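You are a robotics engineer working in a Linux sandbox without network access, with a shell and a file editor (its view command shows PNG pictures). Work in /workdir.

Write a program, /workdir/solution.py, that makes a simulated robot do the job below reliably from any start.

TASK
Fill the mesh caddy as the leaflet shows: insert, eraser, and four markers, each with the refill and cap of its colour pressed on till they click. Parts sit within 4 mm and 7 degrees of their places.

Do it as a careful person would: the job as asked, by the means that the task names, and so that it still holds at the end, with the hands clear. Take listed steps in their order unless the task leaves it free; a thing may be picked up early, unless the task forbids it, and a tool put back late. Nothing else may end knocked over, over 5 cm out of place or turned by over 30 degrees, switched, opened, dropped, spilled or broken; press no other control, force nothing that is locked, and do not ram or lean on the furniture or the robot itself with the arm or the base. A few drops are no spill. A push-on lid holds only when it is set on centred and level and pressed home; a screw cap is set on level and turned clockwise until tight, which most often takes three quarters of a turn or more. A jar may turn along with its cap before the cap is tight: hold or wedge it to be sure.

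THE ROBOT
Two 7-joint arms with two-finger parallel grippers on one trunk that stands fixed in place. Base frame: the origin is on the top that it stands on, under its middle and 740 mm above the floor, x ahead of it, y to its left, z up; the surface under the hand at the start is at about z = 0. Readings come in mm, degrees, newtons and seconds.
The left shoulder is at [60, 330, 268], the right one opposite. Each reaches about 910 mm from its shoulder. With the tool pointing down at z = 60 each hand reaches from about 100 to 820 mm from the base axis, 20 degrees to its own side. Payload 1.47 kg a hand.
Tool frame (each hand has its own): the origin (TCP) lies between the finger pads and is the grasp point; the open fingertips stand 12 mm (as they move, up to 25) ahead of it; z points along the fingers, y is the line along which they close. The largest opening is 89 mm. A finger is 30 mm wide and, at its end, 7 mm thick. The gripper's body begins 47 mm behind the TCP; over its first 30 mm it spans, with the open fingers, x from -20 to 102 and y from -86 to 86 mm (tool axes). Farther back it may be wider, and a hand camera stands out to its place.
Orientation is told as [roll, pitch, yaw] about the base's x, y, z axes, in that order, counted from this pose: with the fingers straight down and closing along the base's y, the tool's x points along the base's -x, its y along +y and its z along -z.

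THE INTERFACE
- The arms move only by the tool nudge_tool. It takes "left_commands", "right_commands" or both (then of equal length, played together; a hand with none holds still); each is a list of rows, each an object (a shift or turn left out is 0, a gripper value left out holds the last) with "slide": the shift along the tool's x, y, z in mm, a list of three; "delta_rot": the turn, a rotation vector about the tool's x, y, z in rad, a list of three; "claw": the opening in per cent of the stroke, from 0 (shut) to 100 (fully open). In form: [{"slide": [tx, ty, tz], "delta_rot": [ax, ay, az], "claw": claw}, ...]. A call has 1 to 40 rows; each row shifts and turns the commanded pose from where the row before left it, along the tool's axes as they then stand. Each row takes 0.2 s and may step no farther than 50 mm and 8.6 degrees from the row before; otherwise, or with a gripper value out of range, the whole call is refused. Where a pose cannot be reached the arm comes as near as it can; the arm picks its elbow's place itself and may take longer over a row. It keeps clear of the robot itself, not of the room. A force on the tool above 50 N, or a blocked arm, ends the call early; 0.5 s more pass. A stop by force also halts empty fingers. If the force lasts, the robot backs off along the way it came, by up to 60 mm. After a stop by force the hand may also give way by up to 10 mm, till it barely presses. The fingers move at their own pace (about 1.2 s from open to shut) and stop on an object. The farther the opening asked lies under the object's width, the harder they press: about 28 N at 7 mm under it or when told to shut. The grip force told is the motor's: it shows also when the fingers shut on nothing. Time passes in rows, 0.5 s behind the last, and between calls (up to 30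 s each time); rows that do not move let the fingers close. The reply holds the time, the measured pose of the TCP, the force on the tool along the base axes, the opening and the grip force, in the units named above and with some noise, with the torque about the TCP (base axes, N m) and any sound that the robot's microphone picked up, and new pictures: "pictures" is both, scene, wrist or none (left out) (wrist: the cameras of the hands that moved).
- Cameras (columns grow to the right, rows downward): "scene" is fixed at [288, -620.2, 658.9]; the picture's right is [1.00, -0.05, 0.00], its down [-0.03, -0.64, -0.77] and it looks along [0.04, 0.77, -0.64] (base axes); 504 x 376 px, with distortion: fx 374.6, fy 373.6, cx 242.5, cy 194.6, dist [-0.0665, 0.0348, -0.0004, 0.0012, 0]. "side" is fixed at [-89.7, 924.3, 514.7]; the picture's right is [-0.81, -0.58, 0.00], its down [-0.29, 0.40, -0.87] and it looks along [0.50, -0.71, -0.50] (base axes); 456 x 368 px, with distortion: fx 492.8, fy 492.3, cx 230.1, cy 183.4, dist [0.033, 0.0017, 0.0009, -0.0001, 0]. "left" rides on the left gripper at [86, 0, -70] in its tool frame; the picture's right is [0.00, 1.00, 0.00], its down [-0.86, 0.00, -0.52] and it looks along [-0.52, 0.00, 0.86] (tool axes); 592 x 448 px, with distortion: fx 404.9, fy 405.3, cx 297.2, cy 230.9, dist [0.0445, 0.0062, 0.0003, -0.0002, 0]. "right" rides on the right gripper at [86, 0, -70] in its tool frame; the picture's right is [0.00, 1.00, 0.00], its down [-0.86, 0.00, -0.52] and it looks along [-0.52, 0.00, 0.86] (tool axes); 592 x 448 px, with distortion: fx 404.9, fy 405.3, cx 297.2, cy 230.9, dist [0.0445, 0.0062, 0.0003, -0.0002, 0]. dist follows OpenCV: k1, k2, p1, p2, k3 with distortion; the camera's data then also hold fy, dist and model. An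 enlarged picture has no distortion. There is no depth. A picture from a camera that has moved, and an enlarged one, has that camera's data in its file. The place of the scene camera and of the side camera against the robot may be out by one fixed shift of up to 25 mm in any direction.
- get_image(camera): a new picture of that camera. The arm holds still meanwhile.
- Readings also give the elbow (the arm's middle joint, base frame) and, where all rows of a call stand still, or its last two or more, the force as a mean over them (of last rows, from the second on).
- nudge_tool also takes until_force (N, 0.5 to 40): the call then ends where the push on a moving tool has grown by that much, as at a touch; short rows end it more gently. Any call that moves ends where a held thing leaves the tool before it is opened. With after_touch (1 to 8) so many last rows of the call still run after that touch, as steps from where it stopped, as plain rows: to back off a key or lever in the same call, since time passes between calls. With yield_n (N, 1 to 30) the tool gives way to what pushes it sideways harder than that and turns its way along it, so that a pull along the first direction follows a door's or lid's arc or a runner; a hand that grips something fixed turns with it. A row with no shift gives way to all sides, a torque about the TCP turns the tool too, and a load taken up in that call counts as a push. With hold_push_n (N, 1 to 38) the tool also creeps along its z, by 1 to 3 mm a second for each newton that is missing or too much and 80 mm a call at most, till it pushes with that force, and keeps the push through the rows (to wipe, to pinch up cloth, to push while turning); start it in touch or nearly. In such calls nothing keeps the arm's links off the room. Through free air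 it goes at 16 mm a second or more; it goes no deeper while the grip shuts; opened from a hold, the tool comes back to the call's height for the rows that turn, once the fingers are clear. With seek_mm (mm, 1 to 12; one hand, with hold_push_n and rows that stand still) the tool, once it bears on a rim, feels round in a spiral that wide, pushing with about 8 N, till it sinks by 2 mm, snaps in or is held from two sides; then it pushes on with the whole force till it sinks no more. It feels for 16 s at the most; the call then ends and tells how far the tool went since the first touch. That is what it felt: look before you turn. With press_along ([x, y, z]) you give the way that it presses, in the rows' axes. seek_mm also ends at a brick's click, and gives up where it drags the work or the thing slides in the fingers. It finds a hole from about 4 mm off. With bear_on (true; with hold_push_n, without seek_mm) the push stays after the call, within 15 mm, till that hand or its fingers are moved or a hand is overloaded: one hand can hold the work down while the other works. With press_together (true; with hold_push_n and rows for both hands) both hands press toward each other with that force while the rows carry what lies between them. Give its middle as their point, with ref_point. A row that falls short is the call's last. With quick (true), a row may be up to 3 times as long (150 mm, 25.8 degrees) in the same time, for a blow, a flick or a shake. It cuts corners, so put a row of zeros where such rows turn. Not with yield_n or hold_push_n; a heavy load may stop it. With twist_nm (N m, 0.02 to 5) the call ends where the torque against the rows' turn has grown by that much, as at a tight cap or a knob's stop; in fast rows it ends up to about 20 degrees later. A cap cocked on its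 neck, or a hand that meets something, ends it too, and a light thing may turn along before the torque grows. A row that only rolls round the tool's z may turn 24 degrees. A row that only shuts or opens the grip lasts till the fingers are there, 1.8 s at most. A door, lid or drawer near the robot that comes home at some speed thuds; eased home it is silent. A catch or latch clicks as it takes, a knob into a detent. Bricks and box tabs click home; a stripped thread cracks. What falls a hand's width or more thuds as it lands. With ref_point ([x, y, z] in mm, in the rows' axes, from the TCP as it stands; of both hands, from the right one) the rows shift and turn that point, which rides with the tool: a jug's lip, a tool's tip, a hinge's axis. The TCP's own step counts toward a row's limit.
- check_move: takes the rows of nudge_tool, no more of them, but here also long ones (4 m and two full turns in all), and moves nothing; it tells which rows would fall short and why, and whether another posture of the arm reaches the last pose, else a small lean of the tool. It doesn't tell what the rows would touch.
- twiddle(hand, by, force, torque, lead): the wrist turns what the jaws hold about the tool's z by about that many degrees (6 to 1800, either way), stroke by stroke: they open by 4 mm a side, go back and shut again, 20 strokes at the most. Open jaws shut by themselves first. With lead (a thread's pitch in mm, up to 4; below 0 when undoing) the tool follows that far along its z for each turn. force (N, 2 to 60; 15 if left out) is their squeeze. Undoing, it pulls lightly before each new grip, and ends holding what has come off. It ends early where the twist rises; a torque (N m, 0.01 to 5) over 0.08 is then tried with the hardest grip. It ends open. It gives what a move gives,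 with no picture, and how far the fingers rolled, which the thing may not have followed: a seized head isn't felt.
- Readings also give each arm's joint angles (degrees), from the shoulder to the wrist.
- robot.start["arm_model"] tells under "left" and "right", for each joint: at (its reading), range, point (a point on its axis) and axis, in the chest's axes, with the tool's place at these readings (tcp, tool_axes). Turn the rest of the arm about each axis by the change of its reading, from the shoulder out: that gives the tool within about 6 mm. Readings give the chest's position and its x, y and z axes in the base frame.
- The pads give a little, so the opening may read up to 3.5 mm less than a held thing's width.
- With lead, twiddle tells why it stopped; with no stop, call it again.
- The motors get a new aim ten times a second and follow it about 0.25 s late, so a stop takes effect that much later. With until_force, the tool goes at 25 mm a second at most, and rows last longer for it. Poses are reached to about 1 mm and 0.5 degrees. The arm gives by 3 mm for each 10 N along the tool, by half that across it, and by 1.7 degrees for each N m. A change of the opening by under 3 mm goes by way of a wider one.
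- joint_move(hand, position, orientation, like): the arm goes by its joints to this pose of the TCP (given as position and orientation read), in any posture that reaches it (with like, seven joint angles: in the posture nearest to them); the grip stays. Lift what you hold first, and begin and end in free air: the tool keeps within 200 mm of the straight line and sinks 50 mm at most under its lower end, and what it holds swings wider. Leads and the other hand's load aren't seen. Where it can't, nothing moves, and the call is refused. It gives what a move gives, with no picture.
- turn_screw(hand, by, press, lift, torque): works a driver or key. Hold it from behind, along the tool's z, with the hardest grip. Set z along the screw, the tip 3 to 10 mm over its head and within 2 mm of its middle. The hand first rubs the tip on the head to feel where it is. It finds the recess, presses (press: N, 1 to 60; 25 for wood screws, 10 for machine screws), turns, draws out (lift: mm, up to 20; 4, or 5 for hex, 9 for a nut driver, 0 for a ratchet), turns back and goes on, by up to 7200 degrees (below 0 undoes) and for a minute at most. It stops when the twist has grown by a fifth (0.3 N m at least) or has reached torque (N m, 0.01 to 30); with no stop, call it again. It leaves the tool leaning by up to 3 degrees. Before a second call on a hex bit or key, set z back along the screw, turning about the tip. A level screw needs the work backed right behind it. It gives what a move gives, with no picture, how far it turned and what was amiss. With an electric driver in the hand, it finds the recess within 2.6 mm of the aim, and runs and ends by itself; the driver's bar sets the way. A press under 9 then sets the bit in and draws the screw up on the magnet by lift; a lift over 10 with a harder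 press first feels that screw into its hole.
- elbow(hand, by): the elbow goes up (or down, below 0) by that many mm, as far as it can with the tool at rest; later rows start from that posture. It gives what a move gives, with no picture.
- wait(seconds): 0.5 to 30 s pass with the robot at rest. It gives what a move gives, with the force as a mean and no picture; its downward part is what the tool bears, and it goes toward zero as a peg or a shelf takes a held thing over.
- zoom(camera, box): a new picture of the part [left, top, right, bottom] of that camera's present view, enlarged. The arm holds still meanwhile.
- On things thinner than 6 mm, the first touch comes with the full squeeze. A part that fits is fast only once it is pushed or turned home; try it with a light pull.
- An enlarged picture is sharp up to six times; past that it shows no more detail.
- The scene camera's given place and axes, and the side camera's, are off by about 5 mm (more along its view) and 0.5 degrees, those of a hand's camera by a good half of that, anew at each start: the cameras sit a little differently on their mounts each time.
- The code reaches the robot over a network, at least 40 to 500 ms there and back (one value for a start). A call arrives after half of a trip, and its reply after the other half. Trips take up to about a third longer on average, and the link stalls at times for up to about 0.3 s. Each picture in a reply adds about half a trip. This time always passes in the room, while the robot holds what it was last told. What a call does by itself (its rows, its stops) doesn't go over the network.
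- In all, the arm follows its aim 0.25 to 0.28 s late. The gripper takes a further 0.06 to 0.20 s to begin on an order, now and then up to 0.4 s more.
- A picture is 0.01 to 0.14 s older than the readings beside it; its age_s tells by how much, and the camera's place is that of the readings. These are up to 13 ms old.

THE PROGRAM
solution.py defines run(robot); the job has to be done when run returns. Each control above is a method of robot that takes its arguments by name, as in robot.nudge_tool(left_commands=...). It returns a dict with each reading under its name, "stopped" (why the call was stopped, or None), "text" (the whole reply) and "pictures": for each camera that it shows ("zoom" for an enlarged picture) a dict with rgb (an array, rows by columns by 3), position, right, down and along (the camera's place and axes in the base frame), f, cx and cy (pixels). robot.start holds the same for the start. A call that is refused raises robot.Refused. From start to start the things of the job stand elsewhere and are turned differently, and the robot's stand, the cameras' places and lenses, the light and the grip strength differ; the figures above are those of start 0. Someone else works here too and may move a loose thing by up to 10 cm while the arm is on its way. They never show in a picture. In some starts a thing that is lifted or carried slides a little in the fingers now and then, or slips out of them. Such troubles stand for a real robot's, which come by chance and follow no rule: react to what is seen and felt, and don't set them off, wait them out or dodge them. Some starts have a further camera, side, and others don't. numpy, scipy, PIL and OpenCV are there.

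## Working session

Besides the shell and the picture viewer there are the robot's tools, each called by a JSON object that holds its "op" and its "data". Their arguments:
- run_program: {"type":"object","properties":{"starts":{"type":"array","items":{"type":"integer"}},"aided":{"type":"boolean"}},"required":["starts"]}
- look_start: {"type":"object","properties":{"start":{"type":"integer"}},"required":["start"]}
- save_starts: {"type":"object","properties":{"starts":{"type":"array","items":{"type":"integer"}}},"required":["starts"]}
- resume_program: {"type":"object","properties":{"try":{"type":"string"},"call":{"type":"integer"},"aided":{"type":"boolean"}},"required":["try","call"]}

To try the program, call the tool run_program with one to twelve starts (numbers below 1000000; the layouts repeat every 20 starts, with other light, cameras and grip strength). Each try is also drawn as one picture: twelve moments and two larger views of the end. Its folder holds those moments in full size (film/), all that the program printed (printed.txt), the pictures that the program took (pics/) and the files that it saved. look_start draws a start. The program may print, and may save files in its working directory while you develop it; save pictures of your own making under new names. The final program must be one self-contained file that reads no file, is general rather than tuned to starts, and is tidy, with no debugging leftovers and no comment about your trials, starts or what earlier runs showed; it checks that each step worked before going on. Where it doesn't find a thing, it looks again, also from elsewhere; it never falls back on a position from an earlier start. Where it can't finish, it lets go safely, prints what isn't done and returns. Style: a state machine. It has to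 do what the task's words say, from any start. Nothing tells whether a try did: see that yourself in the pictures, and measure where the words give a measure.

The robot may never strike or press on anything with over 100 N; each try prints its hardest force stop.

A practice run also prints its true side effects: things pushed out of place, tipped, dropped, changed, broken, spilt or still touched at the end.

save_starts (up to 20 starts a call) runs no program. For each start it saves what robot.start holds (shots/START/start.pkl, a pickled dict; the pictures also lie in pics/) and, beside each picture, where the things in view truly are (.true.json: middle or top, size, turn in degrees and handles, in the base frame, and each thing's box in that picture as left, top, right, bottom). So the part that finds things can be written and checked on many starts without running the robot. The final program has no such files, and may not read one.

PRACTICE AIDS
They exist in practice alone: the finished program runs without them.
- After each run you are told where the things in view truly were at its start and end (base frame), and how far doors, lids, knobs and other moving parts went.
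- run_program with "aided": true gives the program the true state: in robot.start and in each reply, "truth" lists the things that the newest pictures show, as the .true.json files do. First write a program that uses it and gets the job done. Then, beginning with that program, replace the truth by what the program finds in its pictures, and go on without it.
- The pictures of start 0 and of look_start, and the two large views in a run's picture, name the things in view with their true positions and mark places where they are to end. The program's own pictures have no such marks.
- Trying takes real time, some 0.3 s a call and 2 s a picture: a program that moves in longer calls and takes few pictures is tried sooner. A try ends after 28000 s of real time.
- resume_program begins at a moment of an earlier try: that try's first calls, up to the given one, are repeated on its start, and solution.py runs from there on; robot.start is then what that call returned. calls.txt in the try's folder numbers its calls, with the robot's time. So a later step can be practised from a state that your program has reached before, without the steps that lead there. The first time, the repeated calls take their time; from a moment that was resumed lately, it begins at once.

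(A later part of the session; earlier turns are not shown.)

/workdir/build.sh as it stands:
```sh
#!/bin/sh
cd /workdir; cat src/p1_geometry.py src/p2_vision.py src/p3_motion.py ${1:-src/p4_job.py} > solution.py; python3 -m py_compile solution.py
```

{"op": "run_program", "data": {"starts": [0,1,2,3,4,5,6,7,8,9], "aided": true}}

```text
start 0: the program ran to its end; ended at 40 s after 27 calls; force stops 0; side effects: none; picture: runs/012_start0/film.png
truly, at the start (base frame, mm): mesh caddy middle [378.0, 79.0, 22.0], turned 40.0 degrees; pen insert middle [274.0, -200.0, 26.0], turned 177.0 degrees; board eraser middle [378.0, 556.0, 16.0], turned 22.0 degrees; black marker barrel middle [359.0, 315.0, 10.0], turned 102.0 degrees; red marker barrel middle [304.0, 459.0, 10.0], turned 106.0 degrees; blue marker barrel middle [294.0, 234.0, 10.0], turned 67.0 degrees; green marker barrel middle [266.0, 378.0, 10.0], turned 87.0 degrees; black refill middle [451.0, -144.0, 51.0], turned -85.0 degrees; black pen cap middle [222.0, 140.0, 23.0], turned 90.0 degrees; red refill middle [444.0, -60.0, 51.0], turned -85.0 degrees; red pen cap middle [237.0, 68.0, 23.0], turned -52.0 degrees; blue refill middle [455.0, -186.0, 51.0], turned -85.0 degrees; blue pen cap middle [388.0, -273.0, 23.0], turned -37.0 degrees; green refill middle [448.0, -102.0, 51.0], turned -85.0 degrees; green pen cap middle [126.0, 34.0, 23.0], turned -62.0 degrees; leaflet middle [614.0, 150.0, 133.0], turned -87.0 degrees
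truly, at the end (base frame, mm): mesh caddy middle [378.0, 79.0, 22.0], turned 40.0 degrees; pen insert middle [274.0, -200.0, 26.0], turned 177.0 degrees; board eraser middle [378.0, 556.0, 16.0], turned 22.0 degrees; black marker barrel middle [359.0, 315.0, 10.0], turned 102.0 degrees; red marker barrel middle [304.0, 459.0, 10.0], turned 106.0 degrees; blue marker barrel middle [294.0, 234.0, 10.0], turned 67.0 degrees; green marker barrel middle [266.0, 378.0, 10.0], turned 87.0 degrees; black refill middle [451.0, -144.0, 51.0], turned -85.0 degrees; black pen cap middle [222.0, 140.0, 23.0], turned 90.0 degrees; red refill middle [444.0, -60.0, 51.0], turned -85.0 degrees; red pen cap middle [237.0, 68.0, 23.0], turned -52.0 degrees; blue refill middle [455.0, -186.0, 51.0], turned -85.0 degrees; blue pen cap middle [388.0, -273.0, 23.0], turned -37.0 degrees; green refill middle [448.0, -102.0, 51.0], turned -85.0 degrees; green pen cap middle [126.0, 34.0, 23.0], turned -62.0 degrees
right 9 9.2 [ -32.  -38.    0.  132.   -0.   86. -122.] 2.0 cpu 0.02 0.0 3.4
left 18 13.2 [-43. -69.   0. 156.  22.  71. -46.] 0.0 cpu 0.03 0.01 6.9
left 18 12.0 [ 46. -56.   0. 152. -27.  62.  55.] 2.0 cpu 0.02 0.01 10.3
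left 18 9.5 [ 73. -48.   0. 142. -21.  80.  76.] 4.0 cpu 0.03 0.0 12.2
left 18 10.9 [ 63. -36.   0. 147. -58.  56.  92.] 3.0 cpu 0.02 0.0 14.4
left 18 10.1 [ 73. -65.   0. 149. -11.  92.  72.] 4.0 cpu 0.02 0.0 16.7
left 18 11.9 [-75. -61.   0. 149.  16.  91. -73.] 4.0 cpu 0.02 0.01 20.9
left 5 8.8 [-32. -38.   0. 132.  -0.  86. -62.] 0.0 cpu 0.01 0.0 23.2
right 18 11.2 [-43. -69.   0. 156.  22.  71. -46.] 0.0 cpu 0.02 0.0 25.8
right 18 12.1 [ 46. -56.   0. 152. -27.  62.  55.] 2.0 cpu 0.02 0.0 29.3
right 18 9.5 [ 73. -48.   0. 142. -21.  80.  76.] 4.0 cpu 0.02 0.0 31.3
right 18 10.9 [ 63. -36.   0. 147. -58.  56.  92.] 3.0 cpu 0.02 0.0 33.4
right 18 10.1 [ 73. -65.   0. 149. -11.  92.  72.] 4.0 cpu 0.02 0.0 35.8
right 18 11.9 [-75. -61.   0. 149.  16.  91. -73.] 4.0 cpu 0.02 0.01 40.0

start 1: the program ran to its end; ended at 34 s after 28 calls; force stops 0; side effects: none; picture: runs/012_start1/film.png
truly, at the start (base frame, mm): mesh caddy middle [361.0, -16.0, 22.0], turned 44.0 degrees; pen insert middle [375.0, -240.0, 26.0], turned 77.0 degrees; board eraser middle [171.0, 399.0, 16.0], turned -180.0 degrees; black marker barrel middle [265.0, 211.0, 10.0], turned 101.0 degrees; red marker barrel middle [324.0, 338.0, 10.0], turned 113.0 degrees; blue marker barrel middle [208.0, 139.0, 10.0], turned 89.0 degrees; green marker barrel middle [398.0, 188.0, 10.0], turned 88.0 degrees; black refill middle [259.0, -274.0, 51.0], turned -82.0 degrees; black pen cap middle [193.0, -274.0, 23.0], turned -93.0 degrees; red refill middle [247.0, -191.0, 51.0], turned -82.0 degrees; red pen cap middle [77.0, -197.0, 23.0], turned 76.0 degrees; blue refill middle [265.0, -315.0, 51.0], turned -82.0 degrees; blue pen cap middle [171.0, 13.0, 23.0], turned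 94.0 degrees; green refill middle [253.0, -232.0, 51.0], turned -82.0 degrees; green pen cap middle [389.0, -444.0, 23.0], turned -116.0 degrees; index card box middle [585.0, -440.0, 45.0], turned -95.0 degrees
truly, at the end (base frame, mm): mesh caddy middle [361.0, -16.0, 22.0], turned 44.0 degrees; pen insert middle [375.0, -240.0, 26.0], turned 77.0 degrees; board eraser middle [171.0, 399.0, 16.0], turned -180.0 degrees; black marker barrel middle [265.0, 211.0, 10.0], turned 101.0 degrees; red marker barrel middle [324.0, 338.0, 10.0], turned 113.0 degrees; blue marker barrel middle [208.0, 139.0, 10.0], turned 89.0 degrees; green marker barrel middle [398.0, 188.0, 10.0], turned 88.0 degrees; black refill middle [259.0, -274.0, 51.0], turned -82.0 degrees; black pen cap middle [193.0, -274.0, 23.0], turned -93.0 degrees; red refill middle [247.0, -191.0, 51.0], turned -82.0 degrees; red pen cap middle [77.0, -197.0, 23.0], turned 76.0 degrees; blue refill middle [265.0, -315.0, 51.0], turned -82.0 degrees; blue pen cap middle [171.0, 13.0, 23.0], turned 94.0 degrees; green refill middle [253.0, -232.0, 51.0], turned -82.0 degrees; green pen cap middle [389.0, -444.0, 23.0], turned -116.0 degrees; refill rack middle [256.0, -253.0, 18.0], turned -82.0 degrees
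right 9 10.6 [ -32.  -38.    0.  132.    0.   86. -122.] 2.0 cpu 0.01 0.0 4.4
left 18 13.3 [-43. -69.   0. 156.  22.  71. -46.] 0.0 cpu 0.02 0.01 7.7
left 18 12.1 [ 46. -56.   0. 152. -27.  62.  55.] 2.0 cpu 0.02 0.01 10.5
left 18 9.5 [ 73. -48.   0. 142. -21.  80.  76.] 4.0 cpu 0.02 0.0 11.9
left 18 10.9 [ 63. -36.   0. 147. -58.  56.  92.] 3.0 cpu 0.03 0.0 13.5
left 18 10.1 [ 73. -65.   0. 149. -11.  92.  72.] 4.0 cpu 0.02 0.0 15.3
left 18 11.9 [-75. -61.   0. 149.  16.  91. -73.] 4.0 cpu 0.02 0.01 18.9
left 5 8.8 [-32. -38.   0. 132.  -0.  86. -62.] 0.0 cpu 0.01 0.0 20.6
right 18 11.2 [-43. -69.   0. 156.  22.  71. -46.] 0.0 cpu 0.02 0.0 22.9
right 18 12.1 [ 46. -56.   0. 152. -27.  62.  55.] 2.0 cpu 0.02 0.01 25.7
right 18 9.5 [ 73. -48.   0. 142. -21.  80.  76.] 4.0 cpu 0.02 0.0 27.1
right 18 10.9 [ 63. -36.   0. 147. -58.  56.  92.] 3.0 cpu 0.02 0.0 28.7
right 18 10.1 [ 73. -65.   0. 149. -11.  92.  72.] 4.0 cpu 0.02 0.0 30.5
right 18 11.9 [-75. -61.   0. 149.  16.  91. -73.] 4.0 cpu 0.02 0.01 34.1

start 2: the program ran to its end; ended at 33 s after 26 calls; force stops 0; side effects: none; picture: runs/012_start2/film.png
truly, at the start (base frame, mm): mesh caddy middle [327.0, -63.0, 22.0], turned 105.0 degrees; pen insert middle [429.0, -271.0, 26.0], turned -86.0 degrees; board eraser middle [452.0, 212.0, 16.0], turned 138.0 degrees; black marker barrel middle [285.0, 154.0, 10.0], turned 89.0 degrees; red marker barrel middle [336.0, 327.0, 10.0], turned 112.0 degrees; blue marker barrel middle [280.0, 94.0, 10.0], turned 110.0 degrees; green marker barrel middle [297.0, 244.0, 10.0], turned 102.0 degrees; black refill middle [341.0, -279.0, 51.0], turned -84.0 degrees; black pen cap middle [172.0, -325.0, 11.0], turned 74.0 degrees; red refill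 middle [332.0, -195.0, 51.0], turned -84.0 degrees; red pen cap middle [426.0, -455.0, 23.0], turned -133.0 degrees; blue refill middle [345.0, -320.0, 51.0], turned -84.0 degrees; blue pen cap middle [201.0, -261.0, 23.0], turned 118.0 degrees; green refill middle [337.0, -237.0, 51.0], turned -84.0 degrees; green pen cap middle [135.0, -88.0, 23.0], turned -128.0 degrees; refill rack middle [339.0, -258.0, 18.0], turned -84.0 degrees
truly, at the end (base frame, mm): mesh caddy middle [327.0, -63.0, 22.0], turned 105.0 degrees; pen insert middle [429.0, -271.0, 26.0], turned -86.0 degrees; board eraser middle [452.0, 212.0, 16.0], turned 138.0 degrees; black marker barrel middle [285.0, 154.0, 10.0], turned 89.0 degrees; red marker barrel middle [336.0, 327.0, 10.0], turned 112.0 degrees; blue marker barrel middle [280.0, 94.0, 10.0], turned 110.0 degrees; green marker barrel middle [297.0, 244.0, 10.0], turned 102.0 degrees; black refill middle [341.0, -279.0, 51.0], turned -84.0 degrees; black pen cap middle [172.0, -325.0, 11.0], turned 74.0 degrees; red refill middle [332.0, -195.0, 51.0], turned -84.0 degrees; red pen cap middle [426.0, -455.0, 23.0], turned -133.0 degrees; blue refill middle [345.0, -320.0, 51.0], turned -84.0 degrees; blue pen cap middle [201.0, -261.0, 23.0], turned 118.0 degrees; green refill middle [337.0, -237.0, 51.0], turned -84.0 degrees; green pen cap middle [135.0, -88.0, 23.0], turned -128.0 degrees; refill rack middle [339.0, -258.0, 18.0], turned -84.0 degrees
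right 9 9.6 [ -32.  -38.    0.  132.   -0.   86. -122.] 2.0 cpu 0.01 0.01 2.7
left 18 12.6 [-43. -69.   0. 156.  22.  71. -46.] 0.0 cpu 0.02 0.0 5.4
left 18 12.1 [ 46. -56.   0. 152. -27.  62.  55.] 2.0 cpu 0.02 0.0 8.2
left 18 9.5 [ 73. -48.   0. 142. -21.  80.  76.] 4.0 cpu 0.03 0.0 9.7
left 18 10.9 [ 63. -36.   0. 147. -58.  56.  92.] 3.0 cpu 0.02 0.0 11.4
left 18 10.1 [ 73. -65.   0. 149. -11.  92.  72.] 4.0 cpu 0.02 0.0 13.3
left 18 11.9 [-75. -61.   0. 149.  16.  91. -73.] 4.0 cpu 0.02 0.01 17.0
left 5 8.8 [-32. -38.   0. 132.  -0.  86. -62.] 0.0 cpu 0.01 0.0 18.8
right 18 11.3 [-43. -69.   0. 156.  22.  71. -46.] 0.0 cpu 0.02 0.0 21.2
right 18 12.0 [ 46. -56.   0. 152. -27.  62.  55.] 2.0 cpu 0.02 0.01 24.1
right 18 9.5 [ 73. -48.   0. 142. -21.  80.  76.] 4.0 cpu 0.02 0.0 25.5
right 18 10.9 [ 63. -36.   0. 147. -58.  56.  92.] 3.0 cpu 0.02 0.0 27.2
right 18 10.1 [ 73. -65.   0. 149. -11.  92.  72.] 4.0 cpu 0.03 0.0 29.1
right 18 11.9 [-75. -61.   0. 149.  16.  91. -73.] 4.0 cpu 0.02 0.01 32.8

start 3: the program ran to its end; ended at 35 s after 26 calls; force stops 0; side effects: none; picture: runs/012_start3/film.png
truly, at the start (base frame, mm): mesh caddy middle [351.0, -39.0, 22.0], turned 89.0 degrees; pen insert middle [492.0, -247.0, 26.0], turned -91.0 degrees; board eraser middle [468.0, 170.0, 16.0], turned 68.0 degrees; black marker barrel middle [352.0, 218.0, 10.0], turned 83.0 degrees; red marker barrel middle [320.0, 345.0, 10.0], turned 81.0 degrees; blue marker barrel middle [268.0, 95.0, 10.0], turned 113.0 degrees; green marker barrel middle [222.0, 212.0, 10.0], turned 68.0 degrees; black refill middle [348.0, -300.0, 51.0], turned -95.0 degrees; black pen cap middle [171.0, -387.0, 23.0], turned -178.0 degrees; red refill middle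 [355.0, -216.0, 51.0], turned -95.0 degrees; red pen cap middle [183.0, 4.0, 23.0], turned 138.0 degrees; blue refill middle [345.0, -342.0, 51.0], turned -95.0 degrees; blue pen cap middle [220.0, -280.0, 23.0], turned -97.0 degrees; green refill middle [352.0, -258.0, 51.0], turned -95.0 degrees; green pen cap middle [248.0, -106.0, 23.0], turned -172.0 degrees; refill rack middle [350.0, -279.0, 18.0], turned -95.0 degrees
truly, at the end (base frame, mm): mesh caddy middle [351.0, -39.0, 22.0], turned 89.0 degrees; pen insert middle [492.0, -247.0, 26.0], turned -91.0 degrees; board eraser middle [468.0, 170.0, 16.0], turned 68.0 degrees; black marker barrel middle [352.0, 218.0, 10.0], turned 83.0 degrees; red marker barrel middle [320.0, 345.0, 10.0], turned 81.0 degrees; blue marker barrel middle [268.0, 95.0, 10.0], turned 113.0 degrees; green marker barrel middle [222.0, 212.0, 10.0], turned 68.0 degrees; black refill middle [348.0, -300.0, 51.0], turned -95.0 degrees; black pen cap middle [171.0, -387.0, 23.0], turned -178.0 degrees; red refill middle [355.0, -216.0, 51.0], turned -95.0 degrees; red pen cap middle [183.0, 4.0, 23.0], turned 138.0 degrees; blue refill middle [345.0, -342.0, 51.0], turned -95.0 degrees; blue pen cap middle [220.0, -280.0, 23.0], turned -97.0 degrees; green refill middle [352.0, -258.0, 51.0], turned -95.0 degrees; green pen cap middle [248.0, -106.0, 23.0], turned -172.0 degrees; refill rack middle [350.0, -279.0, 18.0], turned -95.0 degrees
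right 9 9.8 [ -32.  -38.    0.  132.   -0.   86. -122.] 2.0 cpu 0.01 0.0 3.0
left 18 12.9 [-43. -69.   0. 156.  22.  71. -46.] 0.0 cpu 0.02 0.01 5.9
left 18 12.1 [ 46. -56.   0. 152. -27.  62.  55.] 2.0 cpu 0.02 0.01 8.9
left 18 9.5 [ 73. -48.   0. 142. -21.  80.  76.] 4.0 cpu 0.02 0.0 10.5
left 18 10.9 [ 63. -36.   0. 147. -58.  56.  92.] 3.0 cpu 0.02 0.0 12.3
left 18 10.1 [ 73. -65.   0. 149. -11.  92.  72.] 4.0 cpu 0.02 0.0 14.3
left 18 11.9 [-75. -61.   0. 149.  16.  91. -73.] 4.0 cpu 0.02 0.01 18.2
left 5 8.8 [-32. -38.   0. 132.  -0.  86. -62.] 1.0 cpu 0.01 0.0 20.3
right 18 11.3 [-43. -69.   0. 156.  22.  71. -46.] 0.0 cpu 0.02 0.0 22.8
right 18 12.1 [ 46. -56.   0. 152. -27.  62.  55.] 2.0 cpu 0.02 0.01 25.8
right 18 9.5 [ 73. -48.   0. 142. -21.  80.  76.] 4.0 cpu 0.02 0.0 27.4
right 18 10.9 [ 63. -36.   0. 147. -58.  56.  92.] 3.0 cpu 0.02 0.0 29.2
right 18 10.1 [ 73. -65.   0. 149. -11.  92.  72.] 4.0 cpu 0.02 0.0 31.2
right 18 11.9 [-75. -61.   0. 149.  16.  91. -73.] 4.0 cpu 0.02 0.01 35.0

start 4: the program ran to its end; ended at 39 s after 28 calls; force stops 0; side effects: none; picture: runs/012_start4/film.png
truly, at the start (base frame, mm): mesh caddy middle [270.0, 8.0, 22.0], turned 82.0 degrees; pen insert middle [467.0, -136.0, 26.0], turned 89.0 degrees; board eraser middle [486.0, 26.0, 16.0], turned 127.0 degrees; black marker barrel middle [346.0, 202.0, 10.0], turned 90.0 degrees; red marker barrel middle [417.0, 377.0, 10.0], turned 68.0 degrees; blue marker barrel middle [357.0, 148.0, 10.0], turned 90.0 degrees; green marker barrel middle [351.0, 268.0, 10.0], turned 72.0 degrees; black refill middle [349.0, -229.0, 51.0], turned -93.0 degrees; black pen cap middle [109.0, -133.0, 23.0], turned -28.0 degrees; red refill middle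 [354.0, -145.0, 51.0], turned -93.0 degrees; red pen cap middle [274.0, -280.0, 23.0], turned -83.0 degrees; blue refill middle [347.0, -271.0, 51.0], turned -93.0 degrees; blue pen cap middle [322.0, -441.0, 23.0], turned -79.0 degrees; green refill middle [351.0, -187.0, 51.0], turned -93.0 degrees; green pen cap middle [280.0, -323.0, 23.0], turned 88.0 degrees; refill rack middle [350.0, -208.0, 18.0], turned -93.0 degrees
truly, at the end (base frame, mm): mesh caddy middle [270.0, 8.0, 22.0], turned 82.0 degrees; pen insert middle [467.0, -136.0, 26.0], turned 89.0 degrees; board eraser middle [486.0, 26.0, 16.0], turned 127.0 degrees; black marker barrel middle [346.0, 202.0, 10.0], turned 90.0 degrees; red marker barrel middle [417.0, 377.0, 10.0], turned 68.0 degrees; blue marker barrel middle [357.0, 148.0, 10.0], turned 90.0 degrees; green marker barrel middle [351.0, 268.0, 10.0], turned 72.0 degrees; black refill middle [349.0, -229.0, 51.0], turned -93.0 degrees; black pen cap middle [109.0, -133.0, 23.0], turned -28.0 degrees; red refill middle [354.0, -145.0, 51.0], turned -93.0 degrees; red pen cap middle [274.0, -280.0, 23.0], turned -83.0 degrees; blue refill middle [347.0, -271.0, 51.0], turned -93.0 degrees; blue pen cap middle [322.0, -441.0, 23.0], turned -79.0 degrees; green refill middle [351.0, -187.0, 51.0], turned -93.0 degrees; green pen cap middle [280.0, -323.0, 23.0], turned 88.0 degrees; refill rack middle [350.0, -208.0, 18.0], turned -93.0 degrees
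right 9 10.0 [ -32.  -38.    0.  132.   -0.   86. -122.] 2.0 cpu 0.02 0.01 5.1
left 18 12.7 [-43. -69.   0. 156.  22.  71. -46.] 0.0 cpu 0.03 0.01 8.2
left 18 12.1 [ 46. -56.   0. 152. -27.  62.  55.] 2.0 cpu 0.02 0.01 11.3
left 18 9.5 [ 73. -48.   0. 142. -21.  80.  76.] 4.0 cpu 0.02 0.0 13.1
left 18 10.9 [ 63. -36.   0. 147. -58.  56.  92.] 3.0 cpu 0.02 0.0 15.1
left 18 10.1 [ 73. -65.   0. 149. -11.  92.  72.] 3.0 cpu 0.02 0.0 17.2
left 18 11.9 [-75. -61.   0. 149.  16.  91. -73.] 4.0 cpu 0.02 0.01 21.2
left 5 8.8 [-32. -38.   0. 132.  -0.  86. -62.] 0.0 cpu 0.01 0.0 23.2
right 18 11.3 [-43. -69.   0. 156.  22.  71. -46.] 0.0 cpu 0.02 0.0 25.7
right 18 12.0 [ 46. -56.   0. 152. -27.  62.  55.] 2.0 cpu 0.02 0.01 28.9
right 18 9.5 [ 73. -48.   0. 142. -21.  80.  76.] 4.0 cpu 0.02 0.0 30.6
right 18 10.9 [ 63. -36.   0. 147. -58.  56.  92.] 3.0 cpu 0.03 0.0 32.5
right 18 10.1 [ 73. -65.   0. 149. -11.  92.  72.] 4.0 cpu 0.02 0.0 34.7
right 18 11.9 [-75. -61.   0. 149.  16.  91. -73.] 4.0 cpu 0.02 0.01 38.6

start 5: the program ran to its end; ended at 40 s after 26 calls; force stops 0; side effects: none; picture: runs/012_start5/film.png
truly, at the start (base frame, mm): mesh caddy middle [430.0, 103.0, 22.0], turned -69.0 degrees; pen insert middle [235.0, 140.0, 26.0], turned -153.0 degrees; board eraser middle [511.0, 359.0, 16.0], turned 32.0 degrees; black marker barrel middle [445.0, 258.0, 10.0], turned 102.0 degrees; red marker barrel middle [289.0, 448.0, 10.0], turned 105.0 degrees; blue marker barrel middle [278.0, 271.0, 10.0], turned 96.0 degrees; green marker barrel middle [237.0, 351.0, 10.0], turned 110.0 degrees; black refill middle [343.0, -172.0, 51.0], turned -94.0 degrees; black pen cap middle [127.0, -212.0, 23.0], turned -37.0 degrees; red refill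 middle [349.0, -88.0, 51.0], turned -94.0 degrees; red pen cap middle [485.0, -167.0, 23.0], turned -36.0 degrees; blue refill middle [340.0, -214.0, 51.0], turned -94.0 degrees; blue pen cap middle [164.0, -113.0, 23.0], turned -2.0 degrees; green refill middle [346.0, -130.0, 51.0], turned -94.0 degrees; green pen cap middle [439.0, -94.0, 23.0], turned -90.0 degrees; refill rack middle [345.0, -151.0, 18.0], turned -94.0 degrees
truly, at the end (base frame, mm): mesh caddy middle [430.0, 103.0, 22.0], turned -69.0 degrees; pen insert middle [235.0, 140.0, 26.0], turned -153.0 degrees; board eraser middle [511.0, 359.0, 16.0], turned 32.0 degrees; black marker barrel middle [445.0, 258.0, 10.0], turned 102.0 degrees; red marker barrel middle [289.0, 448.0, 10.0], turned 105.0 degrees; blue marker barrel middle [278.0, 271.0, 10.0], turned 96.0 degrees; green marker barrel middle [237.0, 351.0, 10.0], turned 110.0 degrees; black refill middle [343.0, -172.0, 51.0], turned -94.0 degrees; black pen cap middle [127.0, -212.0, 23.0], turned -37.0 degrees; red refill middle [349.0, -88.0, 51.0], turned -94.0 degrees; red pen cap middle [485.0, -167.0, 23.0], turned -36.0 degrees; blue refill middle [340.0, -214.0, 51.0], turned -94.0 degrees; blue pen cap middle [164.0, -113.0, 23.0], turned -2.0 degrees; green refill middle [346.0, -130.0, 51.0], turned -94.0 degrees; green pen cap middle [439.0, -94.0, 23.0], turned -90.0 degrees
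right 9 9.2 [ -32.  -38.    0.  132.    0.   86. -122.] 2.0 cpu 0.02 0.0 2.3
left 18 12.9 [-43. -69.   0. 156.  22.  71. -46.] 0.0 cpu 0.03 0.01 5.4
left 18 12.0 [ 46. -56.   0. 152. -27.  62.  55.] 2.0 cpu 0.02 0.01 8.9
left 18 9.5 [ 73. -48.   0. 142. -21.  80.  76.] 4.0 cpu 0.02 0.0 10.9
left 18 10.9 [ 63. -36.   0. 147. -58.  56.  92.] 3.0 cpu 0.02 0.0 13.3
left 18 10.1 [ 73. -65.   0. 149. -11.  92.  72.] 4.0 cpu 0.02 0.0 15.7
left 18 11.9 [-75. -61.   0. 149.  16.  91. -73.] 4.0 cpu 0.02 0.01 19.9
left 5 8.8 [-32. -38.   0. 132.  -0.  86. -62.] 1.0 cpu 0.02 0.0 22.4
right 18 11.2 [-43. -69.   0. 156.  22.  71. -46.] 0.0 cpu 0.02 0.0 25.0
right 18 12.1 [ 46. -56.   0. 152. -27.  62.  55.] 2.0 cpu 0.02 0.0 28.4
right 18 9.5 [ 73. -48.   0. 142. -21.  80.  76.] 4.0 cpu 0.02 0.0 30.4
right 18 10.9 [ 63. -36.   0. 147. -58.  56.  92.] 3.0 cpu 0.02 0.0 32.7
right 18 10.1 [ 73. -65.   0. 149. -11.  92.  72.] 4.0 cpu 0.02 0.01 35.2
right 18 11.9 [-75. -61.   0. 149.  16.  91. -73.] 4.0 cpu 0.02 0.01 39.5

start 6: the program ran to its end; ended at 39 s after 26 calls; force stops 0; side effects: none; picture: runs/012_start6/film.png
truly, at the start (base frame, mm): mesh caddy middle [382.0, -21.0, 22.0], turned -78.0 degrees; pen insert middle [447.0, -259.0, 26.0], turned -86.0 degrees; board eraser middle [511.0, 240.0, 16.0], turned 61.0 degrees; black marker barrel middle [265.0, 220.0, 10.0], turned 101.0 degrees; red marker barrel middle [287.0, 361.0, 10.0], turned 113.0 degrees; blue marker barrel middle [216.0, 116.0, 10.0], turned 75.0 degrees; green marker barrel middle [325.0, 288.0, 10.0], turned 75.0 degrees; black refill middle [350.0, -266.0, 51.0], turned -90.0 degrees; black pen cap middle [167.0, -296.0, 23.0], turned 107.0 degrees; red refill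 middle [350.0, -182.0, 51.0], turned -90.0 degrees; red pen cap middle [178.0, -224.0, 23.0], turned 118.0 degrees; blue refill middle [350.0, -308.0, 51.0], turned -90.0 degrees; blue pen cap middle [285.0, -273.0, 23.0], turned 56.0 degrees; green refill middle [350.0, -224.0, 51.0], turned -90.0 degrees; green pen cap middle [440.0, -141.0, 23.0], turned -16.0 degrees; refill rack middle [350.0, -245.0, 18.0], turned -90.0 degrees
truly, at the end (base frame, mm): mesh caddy middle [382.0, -21.0, 22.0], turned -78.0 degrees; pen insert middle [447.0, -259.0, 26.0], turned -86.0 degrees; board eraser middle [511.0, 240.0, 16.0], turned 61.0 degrees; black marker barrel middle [265.0, 220.0, 10.0], turned 101.0 degrees; red marker barrel middle [287.0, 361.0, 10.0], turned 113.0 degrees; blue marker barrel middle [216.0, 116.0, 10.0], turned 75.0 degrees; green marker barrel middle [325.0, 288.0, 10.0], turned 75.0 degrees; black refill middle [350.0, -266.0, 51.0], turned -90.0 degrees; black pen cap middle [167.0, -296.0, 23.0], turned 107.0 degrees; red refill middle [350.0, -182.0, 51.0], turned -90.0 degrees; red pen cap middle [178.0, -224.0, 23.0], turned 118.0 degrees; blue refill middle [350.0, -308.0, 51.0], turned -90.0 degrees; blue pen cap middle [285.0, -273.0, 23.0], turned 56.0 degrees; green refill middle [350.0, -224.0, 51.0], turned -90.0 degrees; green pen cap middle [440.0, -141.0, 23.0], turned -16.0 degrees; refill rack middle [350.0, -245.0, 18.0], turned -90.0 degrees
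right 9 9.5 [ -32.  -38.    0.  132.    0.   86. -122.] 2.0 cpu 0.01 0.01 2.8
left 18 12.7 [-43. -69.   0. 156.  22.  71. -46.] 0.0 cpu 0.03 0.01 5.7
left 18 12.1 [ 46. -56.   0. 152. -27.  62.  55.] 2.0 cpu 0.03 0.01 9.0
left 18 9.5 [ 73. -48.   0. 142. -21.  80.  76.] 4.0 cpu 0.02 0.0 10.9
left 18 10.9 [ 63. -36.   0. 147. -58.  56.  92.] 3.0 cpu 0.03 0.0 13.1
left 18 10.1 [ 73. -65.   0. 149. -11.  92.  72.] 4.0 cpu 0.02 0.0 15.4
left 18 11.9 [-75. -61.   0. 149.  16.  91. -73.] 4.0 cpu 0.02 0.01 19.6
left 5 8.8 [-32. -38.   0. 132.  -0.  86. -62.] 0.0 cpu 0.02 0.0 21.9
right 18 11.3 [-43. -69.   0. 156.  22.  71. -46.] 0.0 cpu 0.02 0.0 24.4
right 18 12.1 [ 46. -56.   0. 152. -27.  62.  55.] 2.0 cpu 0.02 0.0 27.7
right 18 9.5 [ 73. -48.   0. 142. -21.  80.  76.] 4.0 cpu 0.02 0.0 29.6
right 18 10.9 [ 63. -36.   0. 147. -58.  56.  92.] 3.0 cpu 0.02 0.0 31.8
right 18 10.1 [ 73. -65.   0. 149. -11.  92.  72.] 4.0 cpu 0.02 0.0 34.1
right 18 11.9 [-75. -61.   0. 149.  16.  91. -73.] 4.0 cpu 0.02 0.01 38.2

start 7: the program ran to its end; ended at 34 s after 27 calls; force stops 0; side effects: none; picture: runs/012_start7/film.png
truly, at the start (base frame, mm): mesh caddy middle [278.0, 17.0, 22.0], turned 61.0 degrees; pen insert middle [296.0, -175.0, 26.0], turned 167.0 degrees; board eraser middle [576.0, 242.0, 16.0], turned -101.0 degrees; black marker barrel middle [218.0, 220.0, 10.0], turned 97.0 degrees; red marker barrel middle [318.0, 345.0, 10.0], turned 108.0 degrees; blue marker barrel middle [367.0, 193.0, 10.0], turned 90.0 degrees; green marker barrel middle [417.0, 286.0, 10.0], turned 92.0 degrees; black refill middle [424.0, -254.0, 51.0], turned -98.0 degrees; black pen cap middle [466.0, -77.0, 23.0], turned 25.0 degrees; red refill middle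 [435.0, -171.0, 51.0], turned -98.0 degrees; red pen cap middle [404.0, 12.0, 23.0], turned 148.0 degrees; blue refill middle [418.0, -296.0, 51.0], turned -98.0 degrees; blue pen cap middle [128.0, -241.0, 23.0], turned -94.0 degrees; green refill middle [430.0, -213.0, 51.0], turned -98.0 degrees; green pen cap middle [263.0, -312.0, 23.0], turned -155.0 degrees; refill rack middle [427.0, -233.0, 18.0], turned -98.0 degrees
truly, at the end (base frame, mm): mesh caddy middle [278.0, 17.0, 22.0], turned 61.0 degrees; pen insert middle [296.0, -175.0, 26.0], turned 167.0 degrees; board eraser middle [576.0, 242.0, 16.0], turned -101.0 degrees; black marker barrel middle [218.0, 220.0, 10.0], turned 97.0 degrees; red marker barrel middle [318.0, 345.0, 10.0], turned 108.0 degrees; blue marker barrel middle [367.0, 193.0, 10.0], turned 90.0 degrees; green marker barrel middle [417.0, 286.0, 10.0], turned 92.0 degrees; black refill middle [424.0, -254.0, 51.0], turned -98.0 degrees; black pen cap middle [466.0, -77.0, 23.0], turned 25.0 degrees; red refill middle [435.0, -171.0, 51.0], turned -98.0 degrees; red pen cap middle [404.0, 12.0, 23.0], turned 148.0 degrees; blue refill middle [418.0, -296.0, 51.0], turned -98.0 degrees; blue pen cap middle [128.0, -241.0, 23.0], turned -94.0 degrees; green refill middle [430.0, -213.0, 51.0], turned -98.0 degrees; green pen cap middle [263.0, -312.0, 23.0], turned -155.0 degrees
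right 9 9.5 [ -32.  -38.    0.  132.   -0.   86. -122.] 2.0 cpu 0.01 0.0 3.7
left 18 12.7 [-43. -69.   0. 156.  22.  71. -46.] 0.0 cpu 0.02 0.0 6.6
left 18 12.1 [ 46. -56.   0. 152. -27.  62.  55.] 2.0 cpu 0.02 0.01 9.6
left 18 9.5 [ 73. -48.   0. 142. -21.  80.  76.] 4.0 cpu 0.03 0.0 11.1
left 18 10.9 [ 63. -36.   0. 147. -58.  56.  92.] 3.0 cpu 0.02 0.0 12.8
left 18 10.1 [ 73. -65.   0. 149. -11.  92.  72.] 4.0 cpu 0.02 0.0 14.7
left 18 11.9 [-75. -61.   0. 149.  16.  91. -73.] 4.0 cpu 0.02 0.01 18.4
left 5 8.8 [-32. -38.   0. 132.  -0.  86. -62.] 0.0 cpu 0.01 0.0 20.2
right 18 11.3 [-43. -69.   0. 156.  22.  71. -46.] 0.0 cpu 0.02 0.0 22.5
right 18 12.0 [ 46. -56.   0. 152. -27.  62.  55.] 2.0 cpu 0.03 0.01 25.4
right 18 9.5 [ 73. -48.   0. 142. -21.  80.  76.] 4.0 cpu 0.02 0.0 26.9
right 18 10.9 [ 63. -36.   0. 147. -58.  56.  92.] 3.0 cpu 0.03 0.0 28.6
right 18 10.1 [ 73. -65.   0. 149. -11.  92.  72.] 4.0 cpu 0.02 0.0 30.6
right 18 11.9 [-75. -61.   0. 149.  16.  91. -73.] 4.0 cpu 0.02 0.01 34.3

start 8: the program ran to its end; ended at 34 s after 28 calls; force stops 0; side effects: none; picture: runs/012_start8/film.png
truly, at the start (base frame, mm): mesh caddy middle [399.0, -167.0, 22.0], turned 170.0 degrees; pen insert middle [226.0, -508.0, 26.0], turned 130.0 degrees; board eraser middle [479.0, 223.0, 16.0], turned -152.0 degrees; black marker barrel middle [392.0, 114.0, 10.0], turned 81.0 degrees; red marker barrel middle [297.0, 225.0, 10.0], turned 85.0 degrees; blue marker barrel middle [214.0, -25.0, 10.0], turned 115.0 degrees; green marker barrel middle [238.0, 144.0, 10.0], turned 107.0 degrees; black refill middle [407.0, -413.0, 51.0], turned -85.0 degrees; black pen cap middle [367.0, -20.0, 23.0], turned 155.0 degrees; red refill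 middle [399.0, -329.0, 51.0], turned -85.0 degrees; red pen cap middle [322.0, -410.0, 23.0], turned 78.0 degrees; blue refill middle [411.0, -455.0, 51.0], turned -85.0 degrees; blue pen cap middle [438.0, 51.0, 23.0], turned 91.0 degrees; green refill middle [403.0, -371.0, 51.0], turned -85.0 degrees; green pen cap middle [479.0, -320.0, 23.0], turned -37.0 degrees; refill rack middle [405.0, -392.0, 18.0], turned -85.0 degrees
truly, at the end (base frame, mm): mesh caddy middle [399.0, -167.0, 22.0], turned 170.0 degrees; pen insert middle [226.0, -508.0, 26.0], turned 130.0 degrees; board eraser middle [479.0, 223.0, 16.0], turned -152.0 degrees; black marker barrel middle [392.0, 114.0, 10.0], turned 81.0 degrees; red marker barrel middle [297.0, 225.0, 10.0], turned 85.0 degrees; blue marker barrel middle [214.0, -25.0, 10.0], turned 115.0 degrees; green marker barrel middle [238.0, 144.0, 10.0], turned 107.0 degrees; black refill middle [407.0, -413.0, 51.0], turned -85.0 degrees; black pen cap middle [367.0, -20.0, 23.0], turned 155.0 degrees; red refill middle [399.0, -329.0, 51.0], turned -85.0 degrees; red pen cap middle [322.0, -410.0, 23.0], turned 78.0 degrees; blue refill middle [411.0, -455.0, 51.0], turned -85.0 degrees; blue pen cap middle [438.0, 51.0, 23.0], turned 91.0 degrees; green refill middle [403.0, -371.0, 51.0], turned -85.0 degrees; green pen cap middle [479.0, -320.0, 23.0], turned -37.0 degrees; refill rack middle [405.0, -392.0, 18.0], turned -85.0 degrees
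right 9 10.1 [ -32.  -38.    0.  132.   -0.   86. -122.] 2.0 cpu 0.02 0.01 4.8
left 18 12.9 [-43. -69.   0. 156.  22.  71. -46.] 0.0 cpu 0.02 0.01 7.6
left 18 12.0 [ 46. -56.   0. 152. -27.  62.  55.] 2.0 cpu 0.03 0.01 10.4
left 18 9.5 [ 73. -48.   0. 142. -21.  80.  76.] 4.0 cpu 0.02 0.0 11.8
left 18 10.9 [ 63. -36.   0. 147. -58.  56.  92.] 3.0 cpu 0.02 0.0 13.4
left 18 10.1 [ 73. -65.   0. 149. -11.  92.  72.] 4.0 cpu 0.02 0.0 15.2
left 18 11.9 [-75. -61.   0. 149.  16.  91. -73.] 4.0 cpu 0.03 0.01 18.8
left 5 8.8 [-32. -38.   0. 132.   0.  86. -62.] 1.0 cpu 0.01 0.0 20.6
right 18 11.3 [-43. -69.   0. 156.  22.  71. -46.] 0.0 cpu 0.02 0.0 22.8
right 18 12.1 [ 46. -56.   0. 152. -27.  62.  55.] 2.0 cpu 0.03 0.01 25.7
right 18 9.5 [ 73. -48.   0. 142. -21.  80.  76.] 4.0 cpu 0.03 0.0 27.1
right 18 10.9 [ 63. -36.   0. 147. -58.  56.  92.] 3.0 cpu 0.03 0.0 28.8
right 18 10.1 [ 73. -65.   0. 149. -11.  92.  72.] 4.0 cpu 0.02 0.0 30.6
right 18 11.9 [-75. -61.   0. 149.  16.  91. -73.] 4.0 cpu 0.02 0.01 34.2

start 9: the program ran to its end; ended at 39 s after 27 calls; force stops 0; side effects: none; picture: runs/012_start9/film.png
truly, at the start (base frame, mm): mesh caddy middle [198.0, -78.0, 22.0], turned 5.0 degrees; pen insert middle [453.0, -219.0, 26.0], turned -113.0 degrees; board eraser middle [461.0, 317.0, 16.0], turned -176.0 degrees; black marker barrel middle [379.0, 215.0, 10.0], turned 100.0 degrees; red marker barrel middle [197.0, 314.0, 10.0], turned 115.0 degrees; blue marker barrel middle [327.0, 154.0, 10.0], turned 80.0 degrees; green marker barrel middle [206.0, 227.0, 10.0], turned 82.0 degrees; black refill middle [340.0, -280.0, 51.0], turned -68.0 degrees; black pen cap middle [336.0, -31.0, 23.0], turned -54.0 degrees; red refill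 middle [309.0, -202.0, 51.0], turned -68.0 degrees; red pen cap middle [416.0, 59.0, 23.0], turned -161.0 degrees; blue refill middle [356.0, -319.0, 51.0], turned -68.0 degrees; blue pen cap middle [243.0, 73.0, 23.0], turned -11.0 degrees; green refill middle [324.0, -241.0, 51.0], turned -68.0 degrees; green pen cap middle [241.0, -310.0, 23.0], turned -100.0 degrees; leaflet middle [628.0, 32.0, 133.0], turned -93.0 degrees
truly, at the end (base frame, mm): mesh caddy middle [198.0, -78.0, 22.0], turned 5.0 degrees; pen insert middle [453.0, -219.0, 26.0], turned -113.0 degrees; board eraser middle [461.0, 317.0, 16.0], turned -176.0 degrees; black marker barrel middle [379.0, 215.0, 10.0], turned 100.0 degrees; red marker barrel middle [197.0, 314.0, 10.0], turned 115.0 degrees; blue marker barrel middle [327.0, 154.0, 10.0], turned 80.0 degrees; green marker barrel middle [206.0, 227.0, 10.0], turned 82.0 degrees; black refill middle [340.0, -280.0, 51.0], turned -68.0 degrees; black pen cap middle [336.0, -31.0, 23.0], turned -54.0 degrees; red refill middle [309.0, -202.0, 51.0], turned -68.0 degrees; red pen cap middle [416.0, 59.0, 23.0], turned -161.0 degrees; blue refill middle [356.0, -319.0, 51.0], turned -68.0 degrees; blue pen cap middle [243.0, 73.0, 23.0], turned -11.0 degrees; green refill middle [324.0, -241.0, 51.0], turned -68.0 degrees; green pen cap middle [241.0, -310.0, 23.0], turned -100.0 degrees; refill rack middle [332.0, -261.0, 18.0], turned -68.0 degrees
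right 9 9.5 [ -32.  -38.    0.  132.   -0.   86. -122.] 2.0 cpu 0.02 0.01 3.9
left 18 12.6 [-43. -69.   0. 156.  22.  71. -46.] 0.0 cpu 0.02 0.0 7.0
left 18 12.1 [ 46. -56.   0. 152. -27.  62.  55.] 2.0 cpu 0.03 0.01 10.1
left 18 9.5 [ 73. -48.   0. 142. -21.  80.  76.] 4.0 cpu 0.02 0.0 11.9
left 18 10.9 [ 63. -36.   0. 147. -58.  56.  92.] 3.0 cpu 0.03 0.0 13.9
left 18 10.1 [ 73. -65.   0. 149. -11.  92.  72.] 4.0 cpu 0.02 0.0 16.1
left 18 11.9 [-75. -61.   0. 149.  16.  91. -73.] 4.0 cpu 0.02 0.01 20.1
left 5 8.8 [-32. -38.   0. 132.  -0.  86. -62.] 0.0 cpu 0.02 0.0 22.9
right 18 11.2 [-43. -69.   0. 156.  22.  71. -46.] 0.0 cpu 0.02 0.01 25.3
right 18 12.1 [ 46. -56.   0. 152. -27.  62.  55.] 2.0 cpu 0.02 0.01 28.5
right 18 9.5 [ 73. -48.   0. 142. -21.  80.  76.] 4.0 cpu 0.03 0.0 30.3
right 18 10.9 [ 63. -36.   0. 147. -58.  56.  92.] 3.0 cpu 0.03 0.0 32.4
right 18 10.1 [ 73. -65.   0. 149. -11.  92.  72.] 4.0 cpu 0.02 0.0 34.5
right 18 11.9 [-75. -61.   0. 149.  16.  91. -73.] 4.0 cpu 0.02 0.01 38.5
```

```bash
cd /workdir && sed -i '/print(h.side,p.index/d' src/x_collect.py && ./build.sh src/x_collect.py
```

```text
(no output)
```

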